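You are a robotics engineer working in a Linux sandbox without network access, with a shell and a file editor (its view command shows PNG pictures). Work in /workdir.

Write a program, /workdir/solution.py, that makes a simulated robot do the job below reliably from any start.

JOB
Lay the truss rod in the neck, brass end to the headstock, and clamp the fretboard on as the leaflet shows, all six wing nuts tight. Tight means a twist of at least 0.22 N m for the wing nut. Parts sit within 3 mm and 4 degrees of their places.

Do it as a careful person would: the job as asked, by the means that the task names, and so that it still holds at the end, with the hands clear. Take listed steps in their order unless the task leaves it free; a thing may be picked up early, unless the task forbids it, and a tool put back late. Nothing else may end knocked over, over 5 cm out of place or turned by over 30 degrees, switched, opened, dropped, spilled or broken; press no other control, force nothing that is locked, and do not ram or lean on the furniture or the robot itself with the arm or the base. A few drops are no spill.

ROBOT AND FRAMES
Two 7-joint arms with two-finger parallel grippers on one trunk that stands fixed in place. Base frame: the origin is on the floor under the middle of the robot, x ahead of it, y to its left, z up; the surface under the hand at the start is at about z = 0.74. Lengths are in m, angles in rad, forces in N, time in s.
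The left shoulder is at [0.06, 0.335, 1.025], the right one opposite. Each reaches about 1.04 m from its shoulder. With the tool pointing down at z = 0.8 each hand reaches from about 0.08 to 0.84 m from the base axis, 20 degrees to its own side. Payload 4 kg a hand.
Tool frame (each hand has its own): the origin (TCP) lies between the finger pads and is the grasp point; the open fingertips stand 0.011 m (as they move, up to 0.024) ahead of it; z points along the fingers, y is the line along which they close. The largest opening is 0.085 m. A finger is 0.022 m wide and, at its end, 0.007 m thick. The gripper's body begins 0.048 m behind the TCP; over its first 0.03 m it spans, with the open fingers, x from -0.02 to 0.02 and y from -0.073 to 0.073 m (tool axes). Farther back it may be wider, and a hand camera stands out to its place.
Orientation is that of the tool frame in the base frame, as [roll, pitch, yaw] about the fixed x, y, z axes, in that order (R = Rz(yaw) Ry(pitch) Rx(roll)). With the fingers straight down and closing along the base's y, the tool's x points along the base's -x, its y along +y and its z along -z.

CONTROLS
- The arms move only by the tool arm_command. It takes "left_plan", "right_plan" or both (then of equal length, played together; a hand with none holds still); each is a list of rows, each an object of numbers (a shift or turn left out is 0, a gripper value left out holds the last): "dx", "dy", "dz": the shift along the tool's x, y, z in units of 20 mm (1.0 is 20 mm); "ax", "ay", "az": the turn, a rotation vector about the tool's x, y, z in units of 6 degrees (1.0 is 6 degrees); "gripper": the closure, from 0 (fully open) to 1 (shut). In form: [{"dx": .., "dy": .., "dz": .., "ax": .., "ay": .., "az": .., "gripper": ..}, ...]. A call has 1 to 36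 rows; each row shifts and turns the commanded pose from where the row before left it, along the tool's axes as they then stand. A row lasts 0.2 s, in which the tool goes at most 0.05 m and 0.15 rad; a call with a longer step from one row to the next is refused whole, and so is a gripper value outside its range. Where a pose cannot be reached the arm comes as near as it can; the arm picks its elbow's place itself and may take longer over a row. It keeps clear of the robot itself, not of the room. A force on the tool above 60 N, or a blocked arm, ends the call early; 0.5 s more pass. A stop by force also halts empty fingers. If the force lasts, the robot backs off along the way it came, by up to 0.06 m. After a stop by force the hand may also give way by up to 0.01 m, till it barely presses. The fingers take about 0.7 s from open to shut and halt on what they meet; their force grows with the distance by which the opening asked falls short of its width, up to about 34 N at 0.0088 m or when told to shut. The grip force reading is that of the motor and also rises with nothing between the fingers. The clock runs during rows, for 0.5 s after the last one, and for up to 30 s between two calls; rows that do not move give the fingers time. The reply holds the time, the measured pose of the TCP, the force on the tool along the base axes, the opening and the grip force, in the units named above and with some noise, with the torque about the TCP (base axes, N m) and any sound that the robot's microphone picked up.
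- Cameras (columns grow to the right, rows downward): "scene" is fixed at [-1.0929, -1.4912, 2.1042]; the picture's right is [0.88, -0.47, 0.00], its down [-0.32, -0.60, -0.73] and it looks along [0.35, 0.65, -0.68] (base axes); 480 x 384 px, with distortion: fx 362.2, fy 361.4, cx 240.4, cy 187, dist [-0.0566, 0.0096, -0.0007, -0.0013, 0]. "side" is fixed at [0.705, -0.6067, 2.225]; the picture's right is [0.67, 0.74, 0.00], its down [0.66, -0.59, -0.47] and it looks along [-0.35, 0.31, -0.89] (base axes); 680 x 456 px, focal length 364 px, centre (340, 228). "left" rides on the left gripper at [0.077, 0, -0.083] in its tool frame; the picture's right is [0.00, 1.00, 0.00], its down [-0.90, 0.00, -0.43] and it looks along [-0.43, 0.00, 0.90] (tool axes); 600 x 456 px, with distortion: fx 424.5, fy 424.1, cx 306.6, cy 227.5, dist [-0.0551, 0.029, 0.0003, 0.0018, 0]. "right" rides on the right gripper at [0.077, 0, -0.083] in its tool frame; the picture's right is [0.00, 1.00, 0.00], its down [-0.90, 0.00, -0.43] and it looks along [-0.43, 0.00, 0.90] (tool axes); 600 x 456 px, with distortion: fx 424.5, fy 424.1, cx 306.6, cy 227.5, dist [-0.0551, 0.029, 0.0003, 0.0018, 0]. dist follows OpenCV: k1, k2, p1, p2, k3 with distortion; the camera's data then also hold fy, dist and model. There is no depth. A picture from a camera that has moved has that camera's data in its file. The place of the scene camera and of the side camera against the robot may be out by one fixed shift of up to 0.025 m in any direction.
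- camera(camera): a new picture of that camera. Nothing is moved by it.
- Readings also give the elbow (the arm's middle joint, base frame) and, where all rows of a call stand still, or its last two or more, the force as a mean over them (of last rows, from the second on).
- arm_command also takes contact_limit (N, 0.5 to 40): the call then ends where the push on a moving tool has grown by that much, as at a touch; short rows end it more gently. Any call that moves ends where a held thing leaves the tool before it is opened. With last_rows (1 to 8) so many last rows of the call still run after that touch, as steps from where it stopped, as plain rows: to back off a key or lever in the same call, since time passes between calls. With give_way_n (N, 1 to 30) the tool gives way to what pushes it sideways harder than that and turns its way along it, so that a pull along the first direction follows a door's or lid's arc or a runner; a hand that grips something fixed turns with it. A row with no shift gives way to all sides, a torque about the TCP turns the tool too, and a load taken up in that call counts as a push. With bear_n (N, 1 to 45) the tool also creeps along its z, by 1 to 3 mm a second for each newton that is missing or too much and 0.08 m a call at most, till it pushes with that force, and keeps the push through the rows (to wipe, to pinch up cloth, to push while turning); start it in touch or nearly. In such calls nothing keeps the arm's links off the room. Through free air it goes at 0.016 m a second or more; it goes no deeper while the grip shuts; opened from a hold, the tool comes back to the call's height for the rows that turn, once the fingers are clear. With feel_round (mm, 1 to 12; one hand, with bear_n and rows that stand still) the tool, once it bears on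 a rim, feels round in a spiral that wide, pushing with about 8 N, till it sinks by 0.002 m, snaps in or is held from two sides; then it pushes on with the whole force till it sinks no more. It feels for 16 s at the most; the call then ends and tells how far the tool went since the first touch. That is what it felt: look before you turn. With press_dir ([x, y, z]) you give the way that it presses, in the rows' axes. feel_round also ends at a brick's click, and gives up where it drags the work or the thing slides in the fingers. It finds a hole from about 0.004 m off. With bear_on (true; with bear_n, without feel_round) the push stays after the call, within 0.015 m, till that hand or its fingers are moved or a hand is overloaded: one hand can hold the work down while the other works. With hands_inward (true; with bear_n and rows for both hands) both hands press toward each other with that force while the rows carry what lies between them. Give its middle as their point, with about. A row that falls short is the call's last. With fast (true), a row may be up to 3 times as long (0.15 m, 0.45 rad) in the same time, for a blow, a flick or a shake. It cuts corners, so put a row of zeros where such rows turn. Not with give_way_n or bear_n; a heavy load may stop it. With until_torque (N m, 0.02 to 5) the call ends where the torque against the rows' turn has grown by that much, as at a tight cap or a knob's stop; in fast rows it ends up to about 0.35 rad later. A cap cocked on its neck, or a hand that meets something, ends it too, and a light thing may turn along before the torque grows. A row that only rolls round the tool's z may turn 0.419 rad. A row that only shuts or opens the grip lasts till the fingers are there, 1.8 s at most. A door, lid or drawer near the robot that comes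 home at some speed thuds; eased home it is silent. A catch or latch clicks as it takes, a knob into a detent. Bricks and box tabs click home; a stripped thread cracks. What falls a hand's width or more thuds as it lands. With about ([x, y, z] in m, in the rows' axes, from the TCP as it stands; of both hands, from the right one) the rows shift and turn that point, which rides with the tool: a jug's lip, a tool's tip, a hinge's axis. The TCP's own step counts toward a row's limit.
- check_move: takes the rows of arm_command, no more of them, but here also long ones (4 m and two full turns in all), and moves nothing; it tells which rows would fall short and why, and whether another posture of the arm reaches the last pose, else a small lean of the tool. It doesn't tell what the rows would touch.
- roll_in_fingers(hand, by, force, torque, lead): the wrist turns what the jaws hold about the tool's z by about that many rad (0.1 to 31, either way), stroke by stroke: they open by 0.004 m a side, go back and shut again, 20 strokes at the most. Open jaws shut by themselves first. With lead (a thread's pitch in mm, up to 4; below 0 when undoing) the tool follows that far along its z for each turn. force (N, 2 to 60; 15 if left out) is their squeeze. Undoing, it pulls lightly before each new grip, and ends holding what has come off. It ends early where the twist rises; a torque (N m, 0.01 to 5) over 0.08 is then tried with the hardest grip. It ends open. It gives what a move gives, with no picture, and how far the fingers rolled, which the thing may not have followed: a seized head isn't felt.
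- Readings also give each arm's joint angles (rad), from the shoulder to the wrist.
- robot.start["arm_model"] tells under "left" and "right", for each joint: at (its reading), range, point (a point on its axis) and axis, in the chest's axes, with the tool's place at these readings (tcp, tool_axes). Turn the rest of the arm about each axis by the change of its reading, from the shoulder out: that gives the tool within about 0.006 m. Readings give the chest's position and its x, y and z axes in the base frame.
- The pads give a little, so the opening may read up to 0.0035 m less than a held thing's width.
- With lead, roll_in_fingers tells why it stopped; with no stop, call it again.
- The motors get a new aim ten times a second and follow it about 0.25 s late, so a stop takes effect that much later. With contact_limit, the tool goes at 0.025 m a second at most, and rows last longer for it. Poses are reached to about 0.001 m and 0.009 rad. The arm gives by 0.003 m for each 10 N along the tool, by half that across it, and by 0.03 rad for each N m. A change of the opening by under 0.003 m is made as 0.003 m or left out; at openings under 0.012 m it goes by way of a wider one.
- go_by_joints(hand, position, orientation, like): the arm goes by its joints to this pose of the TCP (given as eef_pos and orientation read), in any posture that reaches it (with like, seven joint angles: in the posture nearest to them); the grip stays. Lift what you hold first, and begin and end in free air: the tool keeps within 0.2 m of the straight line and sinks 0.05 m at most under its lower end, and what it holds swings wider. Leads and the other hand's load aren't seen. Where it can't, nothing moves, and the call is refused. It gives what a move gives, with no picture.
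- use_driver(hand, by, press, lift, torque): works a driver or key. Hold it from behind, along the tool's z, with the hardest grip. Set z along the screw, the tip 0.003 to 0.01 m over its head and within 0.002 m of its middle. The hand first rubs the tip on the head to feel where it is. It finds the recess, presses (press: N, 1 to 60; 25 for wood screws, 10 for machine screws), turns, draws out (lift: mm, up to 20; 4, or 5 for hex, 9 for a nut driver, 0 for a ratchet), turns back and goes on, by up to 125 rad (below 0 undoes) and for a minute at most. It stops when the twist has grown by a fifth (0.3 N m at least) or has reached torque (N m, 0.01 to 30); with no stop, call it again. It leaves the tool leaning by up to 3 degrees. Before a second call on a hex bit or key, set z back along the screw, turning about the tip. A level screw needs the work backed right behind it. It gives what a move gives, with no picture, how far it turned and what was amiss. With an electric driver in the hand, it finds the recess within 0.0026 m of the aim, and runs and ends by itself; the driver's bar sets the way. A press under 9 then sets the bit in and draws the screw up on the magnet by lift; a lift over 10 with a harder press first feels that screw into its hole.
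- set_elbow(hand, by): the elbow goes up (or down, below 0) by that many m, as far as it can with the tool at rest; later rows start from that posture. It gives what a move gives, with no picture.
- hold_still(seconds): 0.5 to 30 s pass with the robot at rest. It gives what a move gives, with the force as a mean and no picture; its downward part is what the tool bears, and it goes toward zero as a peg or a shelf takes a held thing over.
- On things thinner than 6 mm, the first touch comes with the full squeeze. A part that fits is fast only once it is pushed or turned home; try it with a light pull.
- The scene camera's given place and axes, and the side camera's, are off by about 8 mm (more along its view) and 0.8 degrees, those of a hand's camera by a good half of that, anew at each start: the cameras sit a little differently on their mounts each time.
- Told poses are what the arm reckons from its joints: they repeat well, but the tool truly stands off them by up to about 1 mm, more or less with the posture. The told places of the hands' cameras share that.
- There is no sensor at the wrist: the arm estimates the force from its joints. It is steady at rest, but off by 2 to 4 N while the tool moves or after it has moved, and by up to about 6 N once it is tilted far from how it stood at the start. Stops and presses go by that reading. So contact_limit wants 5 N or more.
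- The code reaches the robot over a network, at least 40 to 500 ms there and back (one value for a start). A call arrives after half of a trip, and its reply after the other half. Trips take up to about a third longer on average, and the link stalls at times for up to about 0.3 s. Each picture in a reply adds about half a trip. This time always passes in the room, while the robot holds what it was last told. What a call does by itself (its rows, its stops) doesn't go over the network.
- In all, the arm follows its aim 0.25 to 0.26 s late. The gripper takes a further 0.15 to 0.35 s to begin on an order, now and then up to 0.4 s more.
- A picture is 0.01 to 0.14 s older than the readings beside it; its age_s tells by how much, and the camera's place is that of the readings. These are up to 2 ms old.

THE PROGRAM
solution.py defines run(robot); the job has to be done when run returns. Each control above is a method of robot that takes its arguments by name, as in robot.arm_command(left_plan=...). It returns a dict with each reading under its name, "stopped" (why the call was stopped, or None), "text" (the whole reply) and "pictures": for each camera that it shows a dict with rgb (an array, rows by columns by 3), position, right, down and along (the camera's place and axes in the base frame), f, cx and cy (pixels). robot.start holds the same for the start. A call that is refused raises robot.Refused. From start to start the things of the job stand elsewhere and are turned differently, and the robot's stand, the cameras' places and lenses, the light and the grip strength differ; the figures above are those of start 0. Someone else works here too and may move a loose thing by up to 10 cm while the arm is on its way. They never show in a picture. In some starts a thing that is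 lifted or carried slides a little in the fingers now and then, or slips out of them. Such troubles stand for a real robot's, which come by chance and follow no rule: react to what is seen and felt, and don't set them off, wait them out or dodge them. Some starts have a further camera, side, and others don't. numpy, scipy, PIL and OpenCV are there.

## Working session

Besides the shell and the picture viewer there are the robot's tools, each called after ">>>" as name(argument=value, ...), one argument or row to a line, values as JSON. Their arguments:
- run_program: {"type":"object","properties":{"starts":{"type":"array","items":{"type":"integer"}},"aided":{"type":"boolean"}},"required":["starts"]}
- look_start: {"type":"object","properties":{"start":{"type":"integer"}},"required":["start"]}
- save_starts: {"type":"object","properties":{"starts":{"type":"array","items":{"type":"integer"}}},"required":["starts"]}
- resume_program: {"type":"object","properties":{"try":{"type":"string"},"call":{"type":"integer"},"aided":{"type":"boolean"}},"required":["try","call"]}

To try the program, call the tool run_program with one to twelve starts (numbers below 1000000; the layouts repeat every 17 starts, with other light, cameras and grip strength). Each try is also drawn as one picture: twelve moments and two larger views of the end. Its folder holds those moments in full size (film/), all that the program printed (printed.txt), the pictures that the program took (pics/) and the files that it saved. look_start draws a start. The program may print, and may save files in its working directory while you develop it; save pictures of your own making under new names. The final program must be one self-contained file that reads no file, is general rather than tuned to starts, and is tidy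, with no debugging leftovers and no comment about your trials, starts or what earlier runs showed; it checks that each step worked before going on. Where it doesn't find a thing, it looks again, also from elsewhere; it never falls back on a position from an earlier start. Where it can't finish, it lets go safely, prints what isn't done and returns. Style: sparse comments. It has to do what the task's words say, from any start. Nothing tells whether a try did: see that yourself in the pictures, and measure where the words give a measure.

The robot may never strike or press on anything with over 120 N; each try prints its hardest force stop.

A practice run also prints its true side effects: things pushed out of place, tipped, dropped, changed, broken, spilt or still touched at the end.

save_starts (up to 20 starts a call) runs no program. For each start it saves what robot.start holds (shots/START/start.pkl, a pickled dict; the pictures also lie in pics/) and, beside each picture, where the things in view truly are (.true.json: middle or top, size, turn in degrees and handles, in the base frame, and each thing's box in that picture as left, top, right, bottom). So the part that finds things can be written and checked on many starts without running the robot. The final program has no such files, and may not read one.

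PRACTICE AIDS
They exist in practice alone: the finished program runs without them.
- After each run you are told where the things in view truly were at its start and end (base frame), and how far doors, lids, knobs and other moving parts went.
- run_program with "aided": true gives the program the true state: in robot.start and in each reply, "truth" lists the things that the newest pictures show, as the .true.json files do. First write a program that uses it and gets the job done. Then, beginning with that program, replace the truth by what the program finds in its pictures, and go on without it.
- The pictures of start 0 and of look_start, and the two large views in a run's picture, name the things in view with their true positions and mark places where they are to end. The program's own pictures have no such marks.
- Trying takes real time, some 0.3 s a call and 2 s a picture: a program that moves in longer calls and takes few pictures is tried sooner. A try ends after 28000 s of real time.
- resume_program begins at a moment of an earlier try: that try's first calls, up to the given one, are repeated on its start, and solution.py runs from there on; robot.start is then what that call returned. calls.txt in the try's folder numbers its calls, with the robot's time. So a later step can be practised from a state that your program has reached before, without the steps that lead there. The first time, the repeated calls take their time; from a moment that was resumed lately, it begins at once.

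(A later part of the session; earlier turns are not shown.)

```bash
cd /workdir; cat src/e_arm.py src/f_cell.py
```

```text
# ---------------------------------------------------------------- the arms

UPPER_ARM, FOREARM, WRIST = 420.8, 314.3, 309.5
OPEN = 85.0


def hand_axes(camera_side, lean=0.0, toward=None):
    """Fingers down with the camera on the side of that heading, then leaning toward a heading (the same if left out)."""
    toward = camera_side if toward is None else toward
    return rot(np.array([np.sin(toward), -np.cos(toward), 0]) * lean) @ rot(Z * (camera_side + np.pi)) @ DOWN


def lean_of(pose):
    return angle_between(pose[:3, 2], -Z)


class Arm:
    def __init__(self, cell, name):
        self.cell, self.name = cell, name
        self.side = 1 if name == "left" else -1
        self.shoulder = np.array([60.0, 335 * self.side, 1025])
        self.base, self.mount = np.eye(4), MOUNT
        self.bench_colour = np.float32([165, 146, 117])
        self.offset = np.array(cell.readings["pictures"][name]["position"]) * 1000 - (self.told @ MOUNT)[:3, 3]
        self.told_aim, self.load, self.in_hand = self.told, None, None
        self.closure = 1 - min(self.opening / OPEN, 1)

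    def reading(self, what):
        return np.array(self.cell.readings[f"{self.name}_{what}"], float)

    @property
    def told(self):
        return frame(self.reading("eef_pos") * 1000, Rotation.from_euler("xyz", self.reading("orientation")).as_matrix())

    @property
    def tool(self):
        return self.base @ self.told

    @property
    def aim(self):
        return self.base @ self.told_aim

    @property
    def opening(self):
        return float(self.reading("width")) * 1000

    @property
    def force(self):
        return self.reading("ft_force")

    def clouds(self, opening):
        """Points on the hand and on what it holds."""
        return hand_clouds(round(opening)) + ([carry(self.in_hand, self.load.part.cloud)] if self.load else [])

    def bearing(self, point):
        return np.arctan2(*(point - self.shoulder)[1::-1])

    def level_heading(self, pose):
        return heading(swing(pose[:3, 2], -Z) @ pose[:3, :3])

    def twist(self, pose):
        """About where the last joint stands in this pose."""
        return wrap(-self.side * (self.level_heading(pose) - self.bearing(pose[:3, 3] - WRIST * pose[:3, 2])))

    def stretch(self, pose):
        return norm(pose[:3, 3] - WRIST * pose[:3, 2] - self.shoulder)

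    def reaches(self, pose, limit=724.0):
        wrist = pose[:3, 3] - WRIST * pose[:3, 2]
        span = norm(wrist - self.shoulder)
        if not 290 < span < limit or wrist[0] < 190 or wrist[2] < 850 or abs(self.twist(pose)) > 2.75:
            return False
        along = unit(wrist - self.shoulder)
        part = (UPPER_ARM ** 2 - FOREARM ** 2 + span ** 2) / (2 * span)
        elbow = self.shoulder + along * part + unit(Z - along * along[2]) * np.sqrt(UPPER_ARM ** 2 - part ** 2)
        return angle_between(wrist - elbow, pose[:3, 2]) < 1.9

    def strain(self, pose):
        stretch = self.stretch(pose)
        return 0.06 * self.twist(pose) ** 2 + max(stretch - 680, 0) / 100 + max(400 - stretch, 0) / 200 + stretch / 2000

    def play(self, poses, closures=None, **options):
        """Send poses as rows. Returns why the motion ended early, or None."""
        for first in range(0, len(poses), 36):
            rows, before = [], self.aim
            for k, pose in enumerate(poses[first:first + 36], first):
                step, before = inv(before) @ pose, pose
                values = np.r_[step[:3, 3] / 20, rotvec(step) / (6 * DEG)]
                rows.append(dict(zip(("dx", "dy", "dz", "ax", "ay", "az"), values.tolist())))
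                if closures is not None and closures[k] != self.closure:
                    self.closure = rows[-1]["gripper"] = closures[k]
            stopped = self.cell.call("arm_command", **{f"{self.name}_plan": rows}, **options)
            self.told_aim = inv(self.base) @ before
            if self.load:
                self.load.pose = self.tool @ self.in_hand
            lag = difference(self.told, self.told_aim)
            if stopped or "bear_n" in options or norm(lag[:3]) > 8 or norm(lag[3:]) > 4 * DEG:
                self.told_aim = self.told
                if stopped or "bear_n" not in options:
                    return stopped or "the arm fell short"
        return None

    def line(self, start, goal, step=40.0, turn=0.13):
        """Poses along a straight, eased way. The hand turns the way round that its last joint allows."""
        twist = self.twist(start)
        if np.array_equal(start, self.aim):
            joint = self.reading("joint angles")[6]
            twist = joint + wrap(twist - joint) if abs(twist) > 2.4 else twist
        bearings = [self.bearing(pose[:3, 3] - WRIST * pose[:3, 2]) for pose in (start, goal)]
        first = self.level_heading(start)
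        spin = wrap(bearings[1] - bearings[0]) - self.side * (self.twist(goal) - twist)
        leans = [rotvec(swing(-Z, pose[:3, 2])) for pose in (start, goal)]
        rows = max(norm(goal[:3, 3] - start[:3, 3]) / step, (abs(spin) + norm(leans[1] - leans[0])) / turn)
        pace = np.ones(max(int(np.ceil(rows)), 1))
        pace = np.r_[0.5, pace, 0.5] if rows > 1.5 else pace
        return [frame(start[:3, 3] + (goal[:3, 3] - start[:3, 3]) * s,
                      rot(leans[0] + (leans[1] - leans[0]) * s) @ hand_axes(first + spin * s))
                for s in np.cumsum(pace) / pace.sum()]

    def route(self, goals, **pace):
        poses = [self.aim]
        for goal in goals:
            poses += self.line(poses[-1], goal, **pace)
        return poses[1:]

    def move(self, *goals, opening=None, **pace):
        """Through free air."""
        poses = self.route(goals, **pace)
        stopped = self.play(poses, None if opening is None else [1 - opening / OPEN] * len(poses))
        if stopped:
            raise Trouble(f"the {self.name} hand was stopped on its way: {stopped}")
        self.told_aim = nudged(self.told_aim, 0.25 * difference(self.told, self.told_aim))

    def settle(self, goal, within=0.3, turn=0.3 * DEG):
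        """Make up for the joints' friction."""
        for _ in range(4):
            error = difference(goal, self.tool)
            if norm(error[:3]) < within and norm(error[3:]) < turn:
                break
            poses = self.route([nudged(self.aim, error)], step=5, turn=0.03)
            self.play(poses + poses[-1:])

    def jaws(self, opening):
        self.play([self.aim] * 2, [1 - opening / OPEN] * 2)

    def feel(self, way, limit=6.0, step=1.0):
        """Go that way until something is touched. Returns how far the tool went."""
        start, count = self.tool[:3, 3], int(np.ceil(norm(way) / step))
        self.play([shifted(self.aim, way * (k + 1) / count) for k in range(count)], contact_limit=limit)
        return (self.tool[:3, 3] - start) @ unit(way)

    def look(self):
        return View(self, self.cell.picture(self.name))

    def view_poses(self, target, distance, twists, slants):
        """Poses in reach from which the camera looks at target; a slant of 0 is straight down."""
        target = np.asarray(target, float)
        for slant, twist in itertools.product(slants, twists):
            axes = hand_axes(self.bearing(target) - self.side * twist, 25.5 * DEG - slant)
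            pose = frame(target - axes @ (MOUNT[:3, 3] + MOUNT[:3, 2] * distance), axes)
            if self.reaches(pose):
                yield pose


# ---------------------------------------------------------------- the work cell

class Cell:
    """The robot and what it knows of the bench."""

    def __init__(self, robot):
        self.robot, self.readings, self.report = robot, dict(robot.start), ""
        self.left, self.right = Arm(self, "left"), Arm(self, "right")
        self.arms = (self.left, self.right)
        self.level, self.bench, self.jig, self.leaflet = 740.0, None, None, []
        self.fixtures, self.things = [], []

    def call(self, control, **arguments):
        try:
            reply = getattr(self.robot, control)(**arguments)
        except self.robot.Refused as refusal:
            raise Trouble(f"{control} was refused: {refusal}") from refusal
        self.readings.update(reply)
        self.report = reply["text"]
        return reply["stopped"]

    def picture(self, camera):
        return self.robot.camera(camera=camera)["pictures"][camera]

    def nearest(self, point):
        return min(self.arms, key=lambda arm: norm(point - arm.shoulder))

    def loose(self, part):
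        return [thing for thing in self.things if thing.part is part and not thing.fitted]

    def boxes(self, skip=()):
        skip = [*skip, *(arm.load for arm in self.arms)]
        return self.fixtures + [box for thing in self.things if thing not in skip for box in thing.boxes]

    def obstacles(self, arm, skip=()):
        """All that stands in an arm's way, the other hand included."""
        other = self.arms[arm is self.left]
        hand = [box.grown(12).placed(other.tool) for box in HAND_BODY + finger_boxes(other.opening)]
        return Obstacles(self.boxes(skip) + hand + (other.load.boxes if other.load else []))

    def travel(self, arm, goal, opening=None):
        """By the lowest way that is free."""
        start, obstacles = arm.aim, self.obstacles(arm)
        clouds = arm.clouds(max(arm.opening, opening or 0))
        need = min(14, obstacles.gap(clouds, start), obstacles.gap(clouds, goal)) - 0.5
        ways = [[goal]]
        for z in (max(start[2, 3], goal[2, 3]), 850, 905, 950, 1020):
            up, over = (shifted(pose, Z * max(0, z - pose[2, 3])) for pose in (start, goal))
            middle = arm.line(up, over, step=10)
            middle = middle[len(middle) // 2]
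            ways += [[up, over, goal]] + [[up, shifted(middle, X * min(0, x - middle[0, 3])), over, goal] for x in (660, 560)]
        for way in ways:
            if all(obstacles.gap(clouds, pose) > need for pose in arm.route(way, step=15, turn=0.1)):
                pace = dict(step=22, turn=0.06) if arm.load and arm.load.part.long else {}
                return arm.move(*way, opening=opening, **pace)
        raise Trouble(f"the {arm.name} hand has no free way")

    def park(self, arm):
        rest = frame((330, 500 * arm.side, 1080), hand_axes(0.3 * arm.side))
        if norm(arm.aim[:3, 3] - rest[:3, 3]) > 20:
            self.travel(arm, rest)

    def clear_for(self, arm):
        """Take the other hand out of the way, unless it holds something."""
        other = self.arms[arm is self.left]
        if not other.load:
            self.park(other)

    def inspect(self, arm, point, distance=180.0, slants=(0.1,), skip=()):
        """Pictures of a point from different sides, at about these slants."""
        self.clear_for(arm)
        obstacles, blockers = self.obstacles(arm), self.obstacles(arm, skip).boxes
        poses = [pose for far in (distance, 1.4 * distance)
                 for pose in arm.view_poses(point, far, np.arange(-2.4, 2.5, 0.6), np.arange(-0.45, 0.95, 0.15))]
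        views = []
        for slant in slants:
            def cost(pose):
                way = (pose @ MOUNT)[:3, 3] - point
                alike = sum(angle_between(way, view.camera[:3, 3] - point) < 0.5 for view in views)
                effort = 5 * abs(arm.twist(pose) - arm.twist(arm.aim)) + 12 * lean_of(pose)
                return effort + 60 * abs(angle_between(way, Z) - slant) + 0.4 * norm(way) + 100 * alike

            for pose in sorted(poses, key=cost):
                hidden = any(box.hides((pose @ MOUNT)[:3, 3], point[None] + Z * 8, 3)[0] for box in blockers)
                if not hidden and obstacles.gap(hand_clouds(OPEN), pose) > 20:
                    self.travel(arm, pose, OPEN)
                    views.append(arm.look())
                    break
        return views

    def survey(self, spots=((690, 300), (380, 300))):
        views = []
        for arm in self.arms:
            self.clear_for(arm)
            for x, y in spots:
                self.travel(arm, next(arm.view_poses((x, y * arm.side, self.level), 530, (0,), (0, -0.2))), OPEN)
                views.append(arm.look())
        return views

    def set_up(self):
        """Find the jig and the room around it, and calibrate the hands' cameras on it."""
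        self.fixtures = [Box((200, -900, 0), (1100, 900, self.level + 110))]
        views = self.survey()
        for arm in self.arms:
            arm.bench_colour = bench_colour([view for view in views if view.arm is arm], self.level)
        self.jig = find_jig(views, self.level)
        if self.jig is None:
            raise Trouble("the neck in its jig is not to be seen")
        self.calibrate([view for arm in self.arms[::-1] for view in self.calibration_views(arm)])
        self.bench = find_bench(views, self.level)
        leaflet = find_leaflet(views, self.bench)
        self.leaflet = [] if leaflet is None else [LEAFLET_BOX.placed(leaflet)]
        self.fixtures = [Box((200, -1000, 600), (1300, 1000, self.level)), *self.leaflet,
                         *(box.placed(self.jig) for box in JIG_BOXES + STUD_BOXES)]
        self.take_stock(views)
        self.fixtures += [box.placed(thing.pose) for thing in self.loose(FRETBOARD) for box in REST_BOXES]

    def calibration_views(self, arm):
        self.clear_for(arm)
        ends = carry(self.jig, [(-190, 0, 0), (205, 0, 0)])
        spots = [p for p in np.linspace(*ends, 20) if norm((p - arm.shoulder)[:2]) < 630] or [ends[int(arm.side > 0)]]
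        outer, inner = (spots[-1], spots[0]) if arm is self.left else (spots[0], spots[-1])
        views = []
        for target, distance, twist, slant in ((outer, 200, 1.7, 0.45), (inner, 230, 1.2, 0.2), (inner, 200, 0, 0),
                                               (outer, 330, 0, 0.45), (outer, 200, -0.6, 0.1), (outer, 220, -1.8, 0.45)):
            for pose in arm.view_poses(target, distance, (twist, twist / 2), (slant, 0.2, 0)):
                self.travel(arm, shifted(pose, Z * max(0, self.level + 150 - pose[2, 3])))
                views.append(arm.look())
                break
        return views

    def calibrate(self, views):
        """Fit the cameras' mounts, the arms' places and the jig to pictures of the neck and of the fingers."""
        first, middle = self.jig, frame(self.jig[:3, 3])
        spread = 2 * [5, 5, 5, 0.01, 0.01, 0.01, 0.4, 0.4, 0.4, 0.001, 0.001, 0.001] + [10, 10, 5, 2e-4, 2e-4, 0.03]

        def apply(x):
            for arm, own in zip(self.arms, x[:24].reshape(2, 12)):
                arm.mount, arm.base = nudged(MOUNT, own[:6]), nudged(middle, own[6:]) @ inv(middle)
            self.jig = nudged(first, x[24:])

        def misses(x):
            apply(x)
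            return np.concatenate([t.misses(self.jig) for t in neck] + [t.misses(None) for t in fingers])

        neck, fingers, x = [], [], np.zeros(30)
        for view in views:
            pose, share = refine([view], NECK, search([view], NECK, first, (24, 16, 1.5 * DEG)), (5, 5, 5, 0.01, 0.01, 0.02))
            neck += traces([view], NECK, pose, 2) if share > 0.5 else []
        for scale, reach in ((3, 5), (1.2, 3), (0.7, 2), (0.5, 2)):
            if len(neck) < 8:
                raise Trouble("the neck is not seen clearly")
            x = solve(misses, np.concatenate([t.weight for t in neck] + [0.3 * t.weight for t in fingers]), spread, scale, x, 2)
            apply(x)
            neck, fingers = traces(views, NECK, self.jig, reach), traces(views, FINGERS, None, 3 * reach)
        if agreement(neck, self.jig) < 0.7:
            raise Trouble("the cameras' pictures of the neck do not agree")
        self.level = self.jig[2, 3] - NECK_TOP

    def take_stock(self, views):
        """Find all loose things anew."""
        self.things = [thing for thing in self.things if thing.fitted]
        hidden = self.leaflet + [box for thing in self.things for box in thing.boxes]
        for part, count, likeness, outline, height in LOOKS:
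            count -= sum(thing.part is part for thing in self.things)
            if count:
                level = Map(views, self.level + height, hidden, self.bench)
                found = find_flat(views, level, part, likeness, outline, heading(self.jig), count)
                self.things += [Thing(part, pose) for pose in found]
        for board in self.loose(BOARD):
            self.things += [Thing(PIN, board.pose @ frame(top)) for top in BOARD_PINS]
        hidden += [box.grown(6).placed(self.jig) for box in STUD_BOXES] + [box.grown(2) for rod in self.loose(ROD) for box in rod.boxes]
        for point in find_patches(views, steel_like, self.level + 11, (100, 900), hidden, self.bench):
            self.things.append(Thing(NUT, frame(point - Z * 11)))
```

```bash
cd /workdir; cat src/g_handle.py; cat dev/rec.py dev/m3.py dev/build.py
```

```text
# ---------------------------------------------------------------- taking and setting down

Grip = namedtuple("Grip", "cost pinch pose in_hand opening")
Plan = namedtuple("Plan", "cost arm grip hover goal")
HOVER = 45.0


def grips(thing, pinches):
    """Ways to take a thing. With a skew the jaws turn it into line as they close."""
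    part = thing.part
    for pinch in pinches:
        point, axis = carry(thing.pose, pinch.point), thing.pose[:3, :3] @ pinch.axis
        if abs(axis[2]) > 0.6:
            continue
        for flip, lean, roll in itertools.product((1, -1), part.leans, part.rolls):
            y = flip * unit(axis * (1, 1, 0))
            axes = rot(np.cross(y, Z) * roll) @ rot(y * lean) @ np.c_[np.cross(Z, y), y, -Z]
            low = -np.sign(axes[2, 0]) * 11
            pad = np.array([low * min(1, abs(lean) / (65 * DEG)), 0, fingertip(pinch.width)])
            for (rank, depth), skew in itertools.product(enumerate(pinch.depths), part.skews):
                place = point - axes @ pad - Z * (depth + axes[2, 0] * (low - pad[0]))
                turned = frame(point, rot(Z * skew)) @ frame(place - point, axes)
                cost = pinch.cost + 0.4 * rank + abs(lean) + 3 * abs(skew) + 4 * abs(roll) + 2 * abs(axis[2])
                opening = (pinch.width + 22 * abs(np.sin(skew))) / np.cos(skew) + part.spare
                yield Grip(cost, pinch, turned, inv(frame(place, axes)) @ thing.pose, min(opening, OPEN))


def tilt_of(pose):
    return angle_between(pose[:3, 2], Z)


class Handler(Cell):
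    def plan(self, thing, goals, pinches=None, arms=None):
        """The easiest grip that takes a thing from where it lies to one of the goals."""
        around, with_it = Obstacles(self.boxes([thing])), Obstacles(self.boxes([thing]) + thing.boxes)
        options = [(grip.cost + arm.strain(grip.pose), arm, grip) for grip in grips(thing, pinches or thing.part.pinches)
                   if min(angle_between(goal[:3, :3] @ grip.in_hand[2, :3], -Z) for goal in goals[:2]) < 63 * DEG
                   for arm in arms or self.arms if arm.reaches(grip.pose)]
        plans = []
        for cost, arm, grip in sorted(options, key=lambda option: option[0]):
            if len(plans) > 10 or plans and cost > min(plan.cost for plan in plans):
                break
            wide, shut = hand_clouds(round(grip.opening)), hand_clouds(round(grip.pinch.width))
            if around.gap(shut, grip.pose, 1) < 0.9 or with_it.gap(wide, grip.pose, 1) < 0.9:
                continue
            ways = [way for way in (-grip.pose[:3, 2] * HOVER, Z * HOVER) if arm.reaches(shifted(grip.pose, way), 730)
                    and all(with_it.gap(wide, shifted(grip.pose, way * k / 8), 2) > min(0.9 * k, 1.9) for k in range(1, 9))]
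            ends = [(arm.strain(tool) + lean_of(tool) + 0.1 * norm(goal[:3, 3] - goals[0][:3, 3]) / 100, tool, goal)
                    for goal in goals for tool in [goal @ inv(grip.in_hand)]
                    if ways and arm.reaches(tool) and arm.reaches(shifted(tool, Z * HOVER))]
            for more, tool, goal in sorted(ends, key=lambda end: end[0])[:12]:
                if around.gap(hand_clouds(round(grip.pinch.width + 7)), tool, 1) > 0.9:
                    tight = sum(6 - around.gap(wide, shifted(pose, Z * 5), 6) for pose in (grip.pose, tool))
                    plans.append(Plan(cost + more + 0.15 * tight, arm, grip, shifted(grip.pose, ways[0]), goal))
                    break
        return min(plans, key=lambda plan: plan.cost, default=None)

    def locate(self, thing):
        """Look at a thing from near by."""
        part, point = thing.part, thing.middle
        arm, others = self.nearest(point), self.boxes([thing])
        if part is NUT:
            views = self.inspect(arm, point, 175, (0, 0.6), [thing])
            pose, score = fit_nut(views, point, self.level, self.leaflet)
            pose, share = refine(views, NUT_EDGES, pose, (1, 1, 1, 0.1, 0.1, 0.1), reaches=(3, 2, 2))
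            pose = self.rested(pose)
            share *= score > 15
        else:
            views = self.inspect(arm, point, 400 if part.long else 190, (0.1,), [thing])
            pose, share = fit_flat(views, part, thing.pose, (6, 6, 2 * DEG), self.leaflet)
        if share < 0.4:
            raise Trouble(f"the {part.name} is not where it was")
        thing.pose = pose

    def rested(self, pose):
        """A nut's pose with the small errors taken out that it can't have if it stands or lies on a level face."""
        middle, axis = carry(pose, Z * 10), pose[:3, 2]
        axes = pose[:3, :3]
        if tilt_of(pose) < 12 * DEG:
            axes = swing(axis, Z) @ axes
        elif abs(axis[2]) < 0.12:
            axes = swing(axis, axis * (1, 1, 0)) @ axes
        pose = frame(middle - 10 * axes[:, 2], axes)
        low = carry(pose, NUT_POINTS)[:, 2].min() - 0.2
        floor = min((self.level, self.level + 9), key=lambda z: abs(z - low))
        return shifted(pose, Z * 0.7 * (floor - low)) if abs(floor - low) < 2.5 else pose

    def take(self, thing, plan):
        arm, grip, part = plan.arm, plan.grip, thing.part
        self.clear_for(arm)
        self.travel(arm, plan.hover, grip.opening)
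        arm.settle(plan.hover, 0.5, 0.5 * DEG)
        view = arm.look()
        pose, share = refine([view], part.edges, thing.pose, (1, 1, 0.3, 0, 0, 0.02), reaches=(6, 3, 2), about=frame(thing.middle))
        if share < 0.35:
            raise Trouble(f"the {part.name} has moved")
        target, thing.pose = pose @ inv(thing.pose) @ grip.pose, pose
        lag = difference(arm.aim, arm.tool)
        near = shifted(target, (plan.hover - grip.pose)[:3, 3] * 0.2)
        poses = arm.route([nudged(near, lag)], step=15) + arm.line(nudged(near, lag), nudged(target, lag), step=4)
        if arm.play(poses, contact_limit=14):
            arm.move(plan.hover)
            raise Trouble(f"the fingers met something on their way to the {part.name}")
        arm.settle(target, 0.5, 1 * DEG)
        arm.jaws(0)
        if not grip.pinch.width - 5 < arm.opening < grip.pinch.width + 4:
            width = arm.opening
            arm.jaws(grip.opening)
            arm.move(plan.hover)
            raise Trouble(f"the jaws closed to {width:.0f} mm on the {part.name}")
        arm.load, arm.in_hand = thing, inv(arm.tool) @ target @ grip.in_hand
        arm.in_hand[1, 3] = grip.in_hand[1, 3]
        arm.move(shifted(arm.aim, Z * HOVER), step=15)

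    def let_go(self, arm):
        arm.jaws(min(arm.opening + 9, OPEN))
        arm.load = None
        arm.move(shifted(arm.aim, Z * HOVER), step=20)

    def set_down(self, arm, goal):
        tool = goal @ inv(arm.in_hand)
        self.travel(arm, shifted(tool, Z * 30))
        arm.move(shifted(tool, Z * 6), step=12)
        arm.feel(-Z * 7.5)
        self.let_go(arm)

    def free_spots(self, thing, room, count=3):
        """Clear places on the bench between the robot and the jig."""
        middle = carry(self.jig, (0, 0, 0))
        spots = np.array([(x, y, self.level) for x in np.arange(middle[0] - 220, middle[0] - 110, 20) for y in range(-300, 301, 25)])
        gaps = Obstacles(self.boxes([thing])[1:]).distances(spots + Z * 5).min(0)
        cost = np.abs(spots[:, 1] + 50) / 300 + np.abs(spots[:, 0] - 390) / 150 + 3 * np.maximum(1 - gaps / room, 0)
        chosen = []
        for spot in spots[np.argsort(cost)]:
            if all(norm(spot - other) > 70 for other in chosen):
                chosen.append(spot)
        return chosen[:count]

    def stand_up(self, nut):
        """Set a nut upright in front of the jig, or lay it there so that this can be done next."""
        spots, yaws = self.free_spots(nut, 90), np.arange(0, 360, 30) * DEG
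        upright = [flat(*spot, yaw) for spot in spots for yaw in yaws]
        plan = self.plan(nut, upright)
        for yaw in () if plan else self.right.bearing(spots[0]) + np.array([0, 180, 30, 210, -30, 150]) * DEG:
            lying = flat(*spots[0], yaw) @ frame(Y * 10 + Z * 8.5, rot(X * np.pi / 2))
            plan = self.plan(nut, [lying, lying @ flat(0, 0, 0, np.pi)])
            if plan:
                break
        if not plan:
            raise Trouble("a wing nut can't be taken where it lies")
        self.take(nut, plan)
        self.set_down(plan.arm, plan.goal)
import pickle,base64,time as _time
np.set_printoptions(precision=2,suppress=True,linewidth=200)
def dump(name,views,**kw):
    pickle.dump(dict(views=[dict({k:x for k,x in v.__dict__.items() if k not in('arm','rgb')},png=cv2.imencode('.png',v.rgb)[1],arm=v.arm.name) for v in views],
      arms={v.arm.name:dict(base=v.arm.base,mount=v.arm.mount,bench_colour=v.arm.bench_colour) for v in views},**kw),open(name+'.pkl','wb'))
CALLS=[0]; CELL=[None]; PICS=[]
_call,_look,_init=Cell.call,Arm.look,Cell.__init__
def _count(self,control,**a):
    CALLS[0]+=1; r=_call(self,control,**a)
    if r: print('   [%d] stopped: %s'%(CALLS[0],str(r)[:150]))
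    return r
def _seen(self):
    CALLS[0]+=1; v=_look(self); v.call=CALLS[0]
    dump('v%04d'%CALLS[0],[v],jig=self.cell.jig,things=[(t.part.name,t.pose,t.fitted) for t in self.cell.things],loads={a.name:(a.load.part.name,a.in_hand,a.tool,a.opening) for a in self.cell.arms if a.load})
    return v
Cell.call,Arm.look=_count,_seen
PARTS={p.name:p for p in globals().values() if isinstance(p,Part)} if False else None
def _parts(): return {p.name:p for p in list(globals().values()) if isinstance(p,Part)}
def _enc(x):
    if isinstance(x,Box): return ('#box',x.half,x.pose)
    if isinstance(x,Thing): return ('#thing',dict(x.__dict__,part=x.part.name))
    if isinstance(x,list): return [_enc(y) for y in x]
    return x
def _dec(x):
    if isinstance(x,list): return [_dec(y) for y in x]
    if isinstance(x,tuple) and len(x) and isinstance(x[0],str):
        if x[0]=='#box': return Box(-x[1],x[1],x[2])
        if x[0]=='#thing':
            t=Thing(_parts()[x[1]['part']],None); t.__dict__.update(dict(x[1],part=t.part)); return t
    return x
def checkpoint(c,name):
    c.call('hold_still',seconds=0.5)
    d=dict(cell={k:_enc(v) for k,v in c.__dict__.items() if k not in('robot','readings','left','right','arms','report')},calls=CALLS[0],
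      arms={a.name:dict({k:v for k,v in a.__dict__.items() if k not in('cell','load')},load=c.things.index(a.load) if a.load else None) for a in c.arms})
    pickle.dump(d,open('ck_%s.pkl'%name,'wb')); print('== checkpoint',name,'call',CALLS[0],'t=%.0f'%c.readings['t'])
def restore(cls,robot):
    d=pickle.loads(base64.b64decode(STATE)); c=cls.__new__(cls); c.robot=robot; c.readings=dict(robot.start); c.report=''
    c.__dict__.update({k:_dec(v) for k,v in d['cell'].items()}); CALLS[0]=d['calls']
    for n,a in d['arms'].items():
        arm=Arm.__new__(Arm); arm.__dict__.update(a); arm.cell=c; arm.load=None if a['load'] is None else c.things[a['load']]; setattr(c,n,arm)
    c.arms=(c.left,c.right); return c
def truth(c,word):
    return [(np.round(np.array(t['centre'])*1000).tolist(),t['yaw'],t['tilt'],t['foot_top_z']) for t in c.readings.get('truth',[]) if word in t['name']]
def desc(p): return '%s yaw %.1f tilt %.1f'%(p[:3,3],heading(p)/DEG,tilt_of(p)/DEG)
_take=Handler.take
def _take2(self,thing,plan):
    g=plan.grip; tg=plan.goal@inv(g.in_hand)
    print('  [%d] take %s %s %s: width %.0f open %.0f lean %.0f twist %.1f stretch %.0f cost %.1f -> goal lean %.0f twist %.1f'%(CALLS[0],thing.part.name,desc(thing.pose),plan.arm.name,g.pinch.width,g.opening,lean_of(g.pose)/DEG,plan.arm.twist(g.pose),plan.arm.stretch(g.pose),plan.cost,lean_of(tg)/DEG,plan.arm.twist(tg)),flush=True)
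    _take(self,thing,plan); print('     got width %.1f'%plan.arm.opening)
Handler.take=_take2
def run(robot):
    c=Handler(robot); c.set_up(); checkpoint(c,'setup')
    for nut in c.loose(NUT)[:3]:
        for k in range(4):
            try:
                c.locate(nut); print('nut at',desc(nut.pose))
                if tilt_of(nut.pose)<.1: break
                c.stand_up(nut)
            except Trouble as t: print('TROUBLE',t); break
    checkpoint(c,'up')
import glob,sys,base64,pickle
s=''.join(open(f).read() for f in sorted(glob.glob('/workdir/src/*.py')))
open('/workdir/dev/sol.py','w').write(s)
if len(sys.argv)>1:
    if sys.argv[1]!='final':
        s+='\n\nSTATE=None\n'
        for a in sys.argv[1:]:
            if a.endswith('.pkl'):
                b=open(a,'rb').read(); s+='STATE=%r\n'%base64.b64encode(b); print('resume at call',pickle.loads(b)['calls'])
            elif '=' in a: s+=a+'\n'
            else: s+=open('/workdir/dev/'+a).read()
    open('/workdir/solution.py','w').write(s)
```

```bash
cd /workdir; cat src/b_views.py src/c_parts.py
```

```text
# ---------------------------------------------------------------- pictures and edge fitting

MOUNT = frame((77, 0, -83), Rotation.from_euler("zy", (90, -25.5), degrees=True).as_matrix())

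# Colour changes across an edge, in a picture that is balanced so that the bench is (1, 1, 1).
DARKER = np.array([-1, -1, -1]) / 3
LESS_RED = np.array([-1.0, 1, 0])
LESS_BLUE = np.array([1.0, 0, -1])
LESS_YELLOW = np.array([0, -1.0, 1])
ANY = np.zeros(3)


class View:
    """A hand camera's picture. Its place follows the arm's calibration."""

    def __init__(self, arm, picture):
        self.arm, self.opening, self.rgb = arm, arm.opening, picture["rgb"]
        axes = np.array([picture["right"], picture["down"], picture["along"]], float).T
        self.told = frame(np.array(picture["position"]) * 1000 - arm.offset, rot(rotvec(axes))) @ inv(MOUNT)
        self.focal = np.array([picture["f"], picture.get("fy", picture["f"])])
        self.centre = np.array([picture["cx"], picture["cy"]])
        self.lens = np.array(picture.get("dist", np.zeros(5)), float)
        self.size = np.array(self.rgb.shape[1::-1])

    @property
    def tool(self):
        return self.arm.base @ self.told

    @property
    def camera(self):
        return self.tool @ self.arm.mount

    @property
    def image(self):
        return self.rgb.astype(np.float32) / self.arm.bench_colour

    def pixels(self, local):
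        k1, k2, p1, p2, k3 = self.lens
        x, y = np.clip(local[..., :2] / np.maximum(local[..., 2:], 1), -2, 2).T
        r2 = x * x + y * y
        gain = 1 + r2 * (k1 + r2 * (k2 + r2 * k3))
        bent = np.array([x * gain + 2 * p1 * x * y + p2 * (r2 + 2 * x * x),
                         y * gain + 2 * p2 * x * y + p1 * (r2 + 2 * y * y)]).T
        return bent * self.focal + self.centre

    def project(self, points):
        return self.pixels(carry(inv(self.camera), points))

    def on_level(self, uv, z):
        """Where the ray through a pixel meets a level plane."""
        ray = np.r_[(uv - self.centre) / self.focal, 1]
        for _ in range(4):
            ray[:2] += (uv - self.pixels(ray * 100)) / self.focal
        ray = self.camera[:3, :3] @ ray
        return self.camera[:3, 3] + ray * (z - self.camera[2, 3]) / ray[2]

    def sees(self, points, blockers=(), border=4, fingers=True):
        uv = self.project(points)
        free = ((uv > border) & (uv < self.size - 1 - border)).all(-1)
        if fingers:
            blockers = [*blockers, *(box.placed(self.tool) for box in finger_boxes(self.opening))]
        for box in blockers:
            free[free] = ~box.hides(self.camera[:3, 3], points[free], 1.2)
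        return free

    def free_mask(self, blockers=()):
        """1 where the picture shows something other than the blockers and the hand's own fingers."""
        mask = np.zeros(self.rgb.shape[:2], np.float32)
        mask[2:-2, 2:-2] = 1
        for box in [*blockers, *(box.placed(self.tool) for box in finger_boxes(self.opening))]:
            local = carry(inv(self.camera), box.grown(2).surface(max(box.half) / 2))
            if (local[:, 2] > 15).any():
                cv2.fillConvexPoly(mask, cv2.convexHull(np.int32(self.pixels(local[local[:, 2] > 15]))), 0)
        return mask


def sample(image, uv):
    uv = uv.astype(np.float32)
    return cv2.remap(image, uv[..., 0], uv[..., 1], cv2.INTER_LINEAR, borderMode=cv2.BORDER_REPLICATE)


# Points on edges: the face's normal, the normal of the face beyond the edge, the colour change
# from the one to the other, and whether the edge counts only where it is an outline.
Edges = namedtuple("Edges", "point along face beyond colour outline")


def edges_at(points, along, face, beyond, colour, outline):
    columns = [np.broadcast_to(np.asarray(c, float), points.shape) for c in (along, face, beyond, colour)]
    return Edges(points, *columns, np.full(len(points), outline))


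def line(a, b, face, beyond, colour, step=6.0, outline=False):
    a, b = np.array(a, float), np.array(b, float)
    count = max(2, int(norm(b - a) / step))
    points = a + (b - a) * ((np.arange(count) + 0.5) / count)[:, None]
    return edges_at(points, unit(b - a), face, beyond, colour, outline)


def ring(centre, radius, colour, hole=False, count=16, face=Z, outline=False):
    angles = np.arange(count) * 2 * np.pi / count
    out = np.c_[np.cos(angles), np.sin(angles), 0 * angles]
    return edges_at(np.add(centre, out * radius), np.cross(Z, out), face, -out if hole else out, colour, outline)


def polygon(corners, z, colour, step=6.0, face=Z, outline=False):
    """The rim of a level face whose corners run anticlockwise."""
    ends = [np.array([x, y, z], float) for x, y in corners]
    return join(*(line(a + unit(b - a) * 2, b - unit(b - a) * 2, face, unit(np.cross(b - a, Z)), colour, step, outline)
                  for a, b in zip(ends, ends[1:] + ends[:1])))


def rectangle(x0, x1, half):
    return [(x0, -half), (x1, -half), (x1, half), (x0, half)]


def flanks(eye, foot, length, radius, colour, step=2.0):
    """The two outlines of an upright cylinder as seen from eye."""
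    way = (eye - foot) * (1, 1, 0)
    cosine = min(radius / max(norm(way), 1e-6), 0.99)
    outs = [unit(way) * cosine + s * np.cross(Z, unit(way)) * np.sqrt(1 - cosine ** 2) for s in (-1, 1)]
    return join(*(line(foot + out * radius, foot + out * radius + Z * length, unit(way), out, colour, step)
                  for out in outs))


def join(*parts):
    return Edges(*(np.concatenate(column) for column in zip(*parts)))


def pick(edges, keep):
    return Edges(*(column[keep] for column in edges))


class Trace:
    """How strongly a picture shows a shape's edges near where a pose puts them. Without a pose the shape is the hand's."""

    def __init__(self, view, shape, pose, reach, blockers=()):
        self.view = view
        placed = view.tool if pose is None else pose
        eye = carry(inv(placed), view.camera[:3, 3])
        edges = shape(eye) if callable(shape) else shape
        sight = unit(eye - edges.point)
        front, behind = (sight * edges.face).sum(1), (sight * edges.beyond).sum(1)
        keep = np.where(edges.outline, front * behind < 0, front > 0.1)
        keep &= view.sees(carry(placed, edges.point), blockers, fingers=pose is not None)
        edges, front, behind = pick(edges, keep), front[keep], behind[keep]
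        self.edges, self.points = edges, edges.point
        if not len(self.points):
            return
        self.uv = view.project(carry(placed, edges.point))
        along = unit(view.project(carry(placed, edges.point + edges.along * 0.1)) - self.uv)
        outward = np.where((front > 0)[:, None], edges.beyond, edges.face)
        out = view.project(carry(placed, edges.point + outward * 0.1)) - self.uv
        self.across = along[:, ::-1] * (1, -1)
        self.across *= np.sign((self.across * out).sum(1))[:, None]
        self.offsets = np.arange(-2 * int(reach + 3), 2 * int(reach + 3) + 1) / 2
        image = view.image
        spots = self.uv[:, None] + self.across[:, None] * self.offsets[:, None]
        profile = sum(sample(image, spots + along[:, None] * k) for k in (-1, 0, 1)) / 3
        slope = 2 * ndimage.gaussian_filter1d(profile, 1.6, axis=1, order=1)
        signed = (slope * edges.colour[:, None]).sum(2)
        strength = np.where(edges.colour.any(1)[:, None], signed, norm(slope) / 1.7)
        self.strength = np.maximum(strength, 0)
        self.level = ndimage.gaussian_filter1d(profile.mean(2), 4, axis=1) + 0.25
        self.settle(reach)

    def settle(self, reach):
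        """Take the clearest edge near each point."""
        s = self.strength
        peak = np.zeros(s.shape, bool)
        peak[:, 2:-2] = (s[:, 2:-2] >= s[:, 1:-3]) & (s[:, 2:-2] > s[:, 3:-1])
        worth = s * peak * np.exp(-0.7 * (self.offsets / reach) ** 2) * (np.abs(self.offsets) <= reach)
        rows, best = np.arange(len(s)), np.clip(worth.argmax(1), 1, s.shape[1] - 2)
        a, b, c = s[rows, best - 1], s[rows, best], s[rows, best + 1]
        self.found = self.offsets[best] + np.clip(0.25 * (c - a) / np.maximum(2 * b - a - c, 1e-9), -0.25, 0.25)
        self.weight = np.clip((b / self.level[rows, best] - 0.008) / 0.03, 0, 1) * (worth.max(1) > 0)

    def travel(self, pose):
        """How far across their edges the points move in the picture if the shape has this pose."""
        uv = self.view.project(carry(self.view.tool if pose is None else pose, self.points))
        return ((uv - self.uv) * self.across).sum(1)

    def misses(self, pose):
        return self.travel(pose) - self.found

    def agreement(self, pose, within=1.2):
        return (np.abs(self.misses(pose)) < within) * np.minimum(2 * self.weight, 1)


def traces(views, shape, pose, reach, blockers=()):
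    made = (Trace(view, shape, pose, reach, blockers) for view in views)
    return [trace for trace in made if len(trace.points)]


def solve(misses, weights, spread, scale, start=None, rounds=4):
    """Robust least squares for parameters that are expected within spread of zero."""
    spread = np.asarray(spread, float)
    x = np.zeros(len(spread)) if start is None else start / np.maximum(spread, 1e-12)
    for _ in range(rounds):
        r = misses(x * spread)
        slopes = np.array([(misses((x + 1e-3 * e) * spread) - r) / 1e-3 if s else 0 * r
                           for e, s in zip(np.eye(len(x)), spread)]).T
        step = np.zeros(len(x))
        for _ in range(4):
            w = 0.5 * weights / (1 + ((r + slopes @ step) / scale) ** 2)
            step = np.linalg.solve(slopes.T @ (w[:, None] * slopes) + np.eye(len(x)), -slopes.T @ (w * r) - x)
        x += step
    return x * spread


def search(views, shape, pose, span, blockers=()):
    """The best pose on a grid of level shifts and turns; span gives their extent along, across and round."""
    distance = min(norm(view.camera[:3, 3] - pose[:3, 3]) for view in views)
    pixel = distance / views[0].focal[0]
    found = traces(views, shape, pose, 4, blockers)
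    if not found:
        return pose
    lever = max(norm(trace.points[:, :2]).max() for trace in found)
    extent = np.array([span[0], span[1], span[2] * lever])
    found = traces(views, shape, pose, min(norm(extent) / pixel + 2, 70), blockers)
    moves = [np.r_[pose[:3, 0], 0, 0, 0], np.r_[pose[:3, 1], 0, 0, 0], np.r_[0, 0, 0, Z / lever]]
    step = max(1.5 * pixel, extent.max() / 10)
    grid = np.array(list(itertools.product(*(np.arange(-(e // step), e // step + 1) * step for e in extent))))
    score = np.zeros(len(grid))
    for trace in found:
        slopes = np.array([trace.travel(nudged(pose, move)) for move in moves])
        seen = np.minimum(trace.strength / trace.level / 0.06, 1)
        seen = ndimage.gaussian_filter1d(ndimage.maximum_filter1d(seen, 1 + 2 * int(step / pixel), axis=1), 1.5, axis=1)
        index = np.clip(np.round(2 * (grid @ slopes - trace.offsets[0])), 0, seen.shape[1] - 1).astype(int)
        score += seen[np.arange(len(seen)), index].sum(1)
    return nudged(pose, grid[np.argmax(score * (1 - 0.02 * norm(grid) / extent.max()))] @ moves)


def refine(views, shape, pose, spread, blockers=(), reaches=(5, 3, 2), about=None):
    """Fit a pose to the edges; spread is along and round the axes of about. Returns it with the edges' agreement."""
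    about = pose if about is None else about
    local, change, found = inv(about) @ pose, np.zeros(6), []

    def changed(c):
        return about @ frame(c[:3], rot(c[3:])) @ local

    for reach in reaches:
        found = traces(views, shape, changed(change), reach, blockers)
        if not found:
            return pose, 0.0
        change = solve(lambda c: np.concatenate([t.misses(changed(c)) for t in found]),
                       np.concatenate([t.weight for t in found]), spread, reach / 4, change, 2)
    return changed(change), agreement(found, changed(change))


def agreement(found, pose):
    """The share of the edges in view that agree, of those that run along the part or of the others if that is less."""
    agree = np.concatenate([t.agreement(pose) for t in found])
    along = np.concatenate([np.abs(t.edges.along[:, 0]) > 0.8 for t in found])
    return min(agree.sum() / max(len(agree), 20), *((agree[kind].sum() + 2) / (kind.sum() + 2) for kind in (along, ~along)))


# ---------------------------------------------------------------- the parts
# A part's frame lies in the middle of its top face, with x along it (toward the headstock) and z up.

NECK_TOP = 47.5
PIN_HOLES = np.array([(-195.0, 12, 0), (195, -12, 0)])
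CHANNEL = (-203.6, 222.8, 3.6)
STUD_TOP = 53.5
STUDS = np.array([(x, y, STUD_TOP) for x in (-150, 0, 150) for y in (47, -47)], float)
TAPER = [(-235, -28.3), (235, -21), (235, 21), (-235, 28.3)]

NECK = join(polygon(rectangle(*CHANNEL)[::-1], 0, DARKER, 5),
            *(line((x, -2.2, 0), (x, 2.2, 0), Z, X * s, DARKER, 1) for x, s in ((CHANNEL[0], 1), (CHANNEL[1], -1))),
            *(ring(hole, 2.8, DARKER, hole=True, count=24) for hole in PIN_HOLES),
            pick(*(lambda e: (e, e.point[:, 0] < 234))(polygon(TAPER, 0, LESS_RED, 8, outline=True))))

FINGERS = join(*(part for s in (-1, 1) for part in (
    line((11, s * 43.9, -24), (11, s * 43.9, 4), X, -s * Y, DARKER, 2),
    line((11, s * 49, -24), (11, s * 49, -3), X, s * Y, DARKER, 2),
    line((11, s * 44.8, -26.4), (11, s * 48.2, -26.4), X, -Z, DARKER, 0.7),
    line((10, s * 43.5, 8.7), (10, s * 48, 8.7), X, Z, -DARKER, 0.7),
    line((-5, s * 42.5, 10.8), (5, s * 42.5, 10.8), -s * Y, Z, -DARKER, 1.5),
    line((-11, s * 42.5, -18), (-11, s * 42.5, 4), -s * Y, -X, -DARKER, 2))))

JIG_BOXES = [Box((-256, -66, -NECK_TOP), (426, 66, -22)), Box((-235, -28, -22), (0, 28, 0)),
             Box((0, -24.6, -22), (235, 24.6, 0)), Box((235, -39, -22), (417, 39, 0))]
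STUD_BOXES = [Box(stud - (4, 4, 76), stud + (4, 4, 0)) for stud in STUDS]
LEAFLET_BOX = Box((-216, -130, 0), (216, 3, 305), frame(axes=rot(X * 30 * DEG)))
REST_BOXES = [Box((-152, -35, -23), (152, 35, -14)), *(Box((x - 7, -33, -14), (x + 7, 33, -6)) for x in (-130, 130))]


def block(corners, height, colour, step):
    """The outline of a prism."""
    return join(polygon(corners, 0, colour, step, outline=True), polygon(corners, -height, colour, step, -Z, True))


def rod_edges(eye):
    across = unit((eye + Z * 4.5) * (0, 1, 1))
    parts = []
    for out in (np.cross(X, across), np.cross(across, X)):
        rim = np.sign(out) * (0, 1, 2.5) + out * 2 - Z * 4.5
        parts.append(line(rim - X * 196, rim + X * 186, across, out, LESS_BLUE, 5))
    ends = ((-212.3, ANY, False), (-199.8, LESS_BLUE, False), (190.3, LESS_BLUE, False), (212.3, LESS_YELLOW, True))
    return join(*parts, *(line((x, -1.6, 0), (x, 1.6, 0), Z, X * np.sign(x), colour, 0.5, outline)
                          for x, colour, outline in ends))


def pin_edges(eye):
    ends = ((0, Z), (-30, -Z))
    return join(flanks(eye, -Z * 28.5, 27, 2.5, ANY, 1.0), *(ring(Z * z, 1.8, ANY, face=face) for z, face in ends),
                *(ring(Z * z - face, 2.5, ANY, face=face, outline=True) for z, face in ends))


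DOTS = [(x, 0) for x in (149.7, 89.6, 36.1, -11.6, -125.5, -155.6, -182.2)] + [(-73.5, 10), (-73.5, -10)]
FRETBOARD_EDGES = join(block(TAPER, 6, ANY, 12), *(ring((x, y, 0), 3.1, DARKER) for x, y in DOTS),
                       *(ring(hole, 2.9, ANY, hole=True) for hole in PIN_HOLES))
CAUL_EDGES = join(polygon(rectangle(-220, 220, 25), 0, DARKER),
                  *(ring(hole, 3.2, DARKER, hole=True, count=24) for hole in PIN_HOLES))
BAR_EDGES = join(block(rectangle(-62, 62, 12.4), 11.5, LESS_RED, 3),
                 *(ring((x, 0, 0), 4.85, DARKER, hole=True, count=24) for x in (-47, 47)))
BOARD_EDGES = join(block(rectangle(-85, 85, 70), 9, LESS_RED, 6),
                   polygon([(-45, -60), (45, -60), (45, -36), (-45, -36)], 12, DARKER, 3))
BOARD_PINS = np.array([(-28.0, -48, 32), (28, -48, 32)])

# The wing nut's frame lies in the middle of its underside, with x along the wings.
WING = np.array([(8.5, 2.4), (11.5, 3.4), (19.3, 12.3), (19.3, 17.8), (16.3, 20.7), (12.6, 20.3), (6.6, 10)])
WING_HALF, HUB, BORE, HUB_TOP = 1.6, 8.3, 4.15, 10.0
HUB_FACES = ((0, -Z), (HUB_TOP, Z))
NUT_EDGES = join(
    *(line((s * a[0], t * WING_HALF, a[1]), (s * b[0], t * WING_HALF, b[1]), t * Y,
           unit((s * (b - a)[1], 0, (a - b)[0])), ANY, 1.5)
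      for a, b in zip(WING, WING[1:]) for s in (-1, 1) for t in (-1, 1)),
    *(ring(Z * z, radius, ANY, radius == BORE, 32, face) for z, face in HUB_FACES for radius in (BORE, HUB)),
    *(edges_at(e.point, e.along, e.beyond, e.face, ANY, True)
      for e in (ring(Z * z, HUB, ANY, False, 32, face) for z, face in HUB_FACES)))


def nut_surface(step=1.6):
    """Evenly spread points on a wing nut, and their normals."""
    spots = []
    for a, b in itertools.product(np.arange(-19.6, 21, step), repeat=2):
        if BORE < np.hypot(a, b) < HUB:
            spots += [(a, b, z, *face) for z, face in HUB_FACES]
        if cv2.pointPolygonTest(np.float32(WING), (abs(a), b), False) > 0 and (abs(a) > HUB or b > HUB_TOP):
            spots += [(a, s * WING_HALF, b, *(s * Y)) for s in (-1, 1)]
    for angle, z in itertools.product(np.arange(0, 2 * np.pi, step / HUB), np.arange(step / 2, HUB_TOP, step)):
        out = rot(Z * angle) @ X
        spots.append((*(out * HUB + Z * z), *out))
    for (a, b), s, y in itertools.product(zip(WING, WING[1:]), (-1, 1), (-step / 2, step / 2)):
        out = unit(b - a)[::-1] * (1, -1)
        spots += [(s * x, y, z, s * out[0], 0, out[1]) for x, z in np.linspace(a, b, round(norm(b - a) / step) + 1)[1:]]
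    return np.hsplit(np.array(spots, np.float32), 2)


NUT_POINTS, NUT_NORMALS = nut_surface()

# Where the jaws may take a part: the line along which they close, and how far below it the fingertips may reach.
Pinch = namedtuple("Pinch", "point axis width depths cost")


class Part:
    def __init__(self, name, edges, boxes, pinches=(), leans=(0,), skews=(0,), rolls=(0,), spare=12.0, cloud=None):
        self.name, self.edges, self.boxes, self.pinches, self.spare = name, edges, boxes, pinches, spare
        self.leans, self.skews, self.rolls = (np.unique([a, np.negative(a)]) * DEG for a in (leans, skews, rolls))
        self.cloud = np.concatenate([box.surface(5) for box in boxes]) if cloud is None else cloud
        self.long = np.ptp(self.cloud[:, 0]) > 300


ROD = Part("truss rod", rod_edges, [Box((-212.5, -3, -9), (212.5, 3, 0))],
           [Pinch((x, 0, 0), Y, 6, (5.5,), abs(x) / 40) for x in (0, -15, 15)], (0, 10), rolls=(0, 4, 8, 12))
FRETBOARD = Part("fretboard", FRETBOARD_EDGES, [Box((-235, -27, -6), (0, 27, 0)), Box((0, -23.5, -6), (235, 23.5, 0))],
                 [Pinch((x, 0, 0), Y, 49.3 - 0.031 * x, (7,), abs(x + 25) / 40) for x in (-25, 22)], (0, 10, 20), spare=10)
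CAUL = Part("caul", CAUL_EDGES, [Box((-220, -25, -24), (220, 25, 0))],
            [Pinch((x, 0, 0), Y, 50, (20,), 0) for x in (-22, 22)], (0, 10, 20, 30), spare=10)
BAR = Part("clamp bar", BAR_EDGES, [Box((-62, -12.5, -12), (62, 12.5, 0))],
           [Pinch((x, 0, 0), Y, 25, (10.3,), abs(x) / 40) for x in (0, -18, 18)], range(0, 51, 10), (0, 15, 30, 45, 55), (0, 5))
PIN = Part("pin", pin_edges, [Box((-2.5, -2.5, -30), (2.5, 2.5, 0))],
           [Pinch((0, 0, 0), rot(Z * a * DEG) @ Y, 5, (11,), 0) for a in range(0, 180, 15)], (0, 8, 16, 24, 32))
BOARD = Part("nut board", BOARD_EDGES, [Box((-85, -70, -9), (85, 70, 0)), Box((-45, -60, 0), (45, -36, 12)),
                                        *(Box((x - 3, y - 3, 0), (x + 3, y + 3, 12)) for x in (-57.5, 0, 57.5) for y in (2, 46))])
BY_HUB = Pinch((0, 0, 9), Y, 17, (7.5,), 0)
BY_TIPS = Pinch((0, 0, 15), X, 39, (7.2, 5, 3), 0)
BY_ENDS = Pinch((0, 0, 10), Z, 18, (7.2, 5, 3), 0)
NUT = Part("wing nut", NUT_EDGES, [Box((-7.5, -7.5, 0), (7.5, 7.5, 10)), Box((-19.5, -1.6, 9), (19.5, 1.6, 21)), Box((-14, -1.6, 3), (14, 1.6, 9))],
           [BY_HUB, BY_TIPS, BY_ENDS], (0, 10, 20, 30, 36, 45, 54, 60), (0, 12, 24), (0, 8), cloud=NUT_POINTS[::3])


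class Thing:
    def __init__(self, part, pose):
        self.part, self.pose, self.fitted = part, pose, False

    @property
    def boxes(self):
        return [box.placed(self.pose) for box in self.part.boxes]

    @property
    def middle(self):
        return carry(self.pose, self.part.cloud.mean(0))
```

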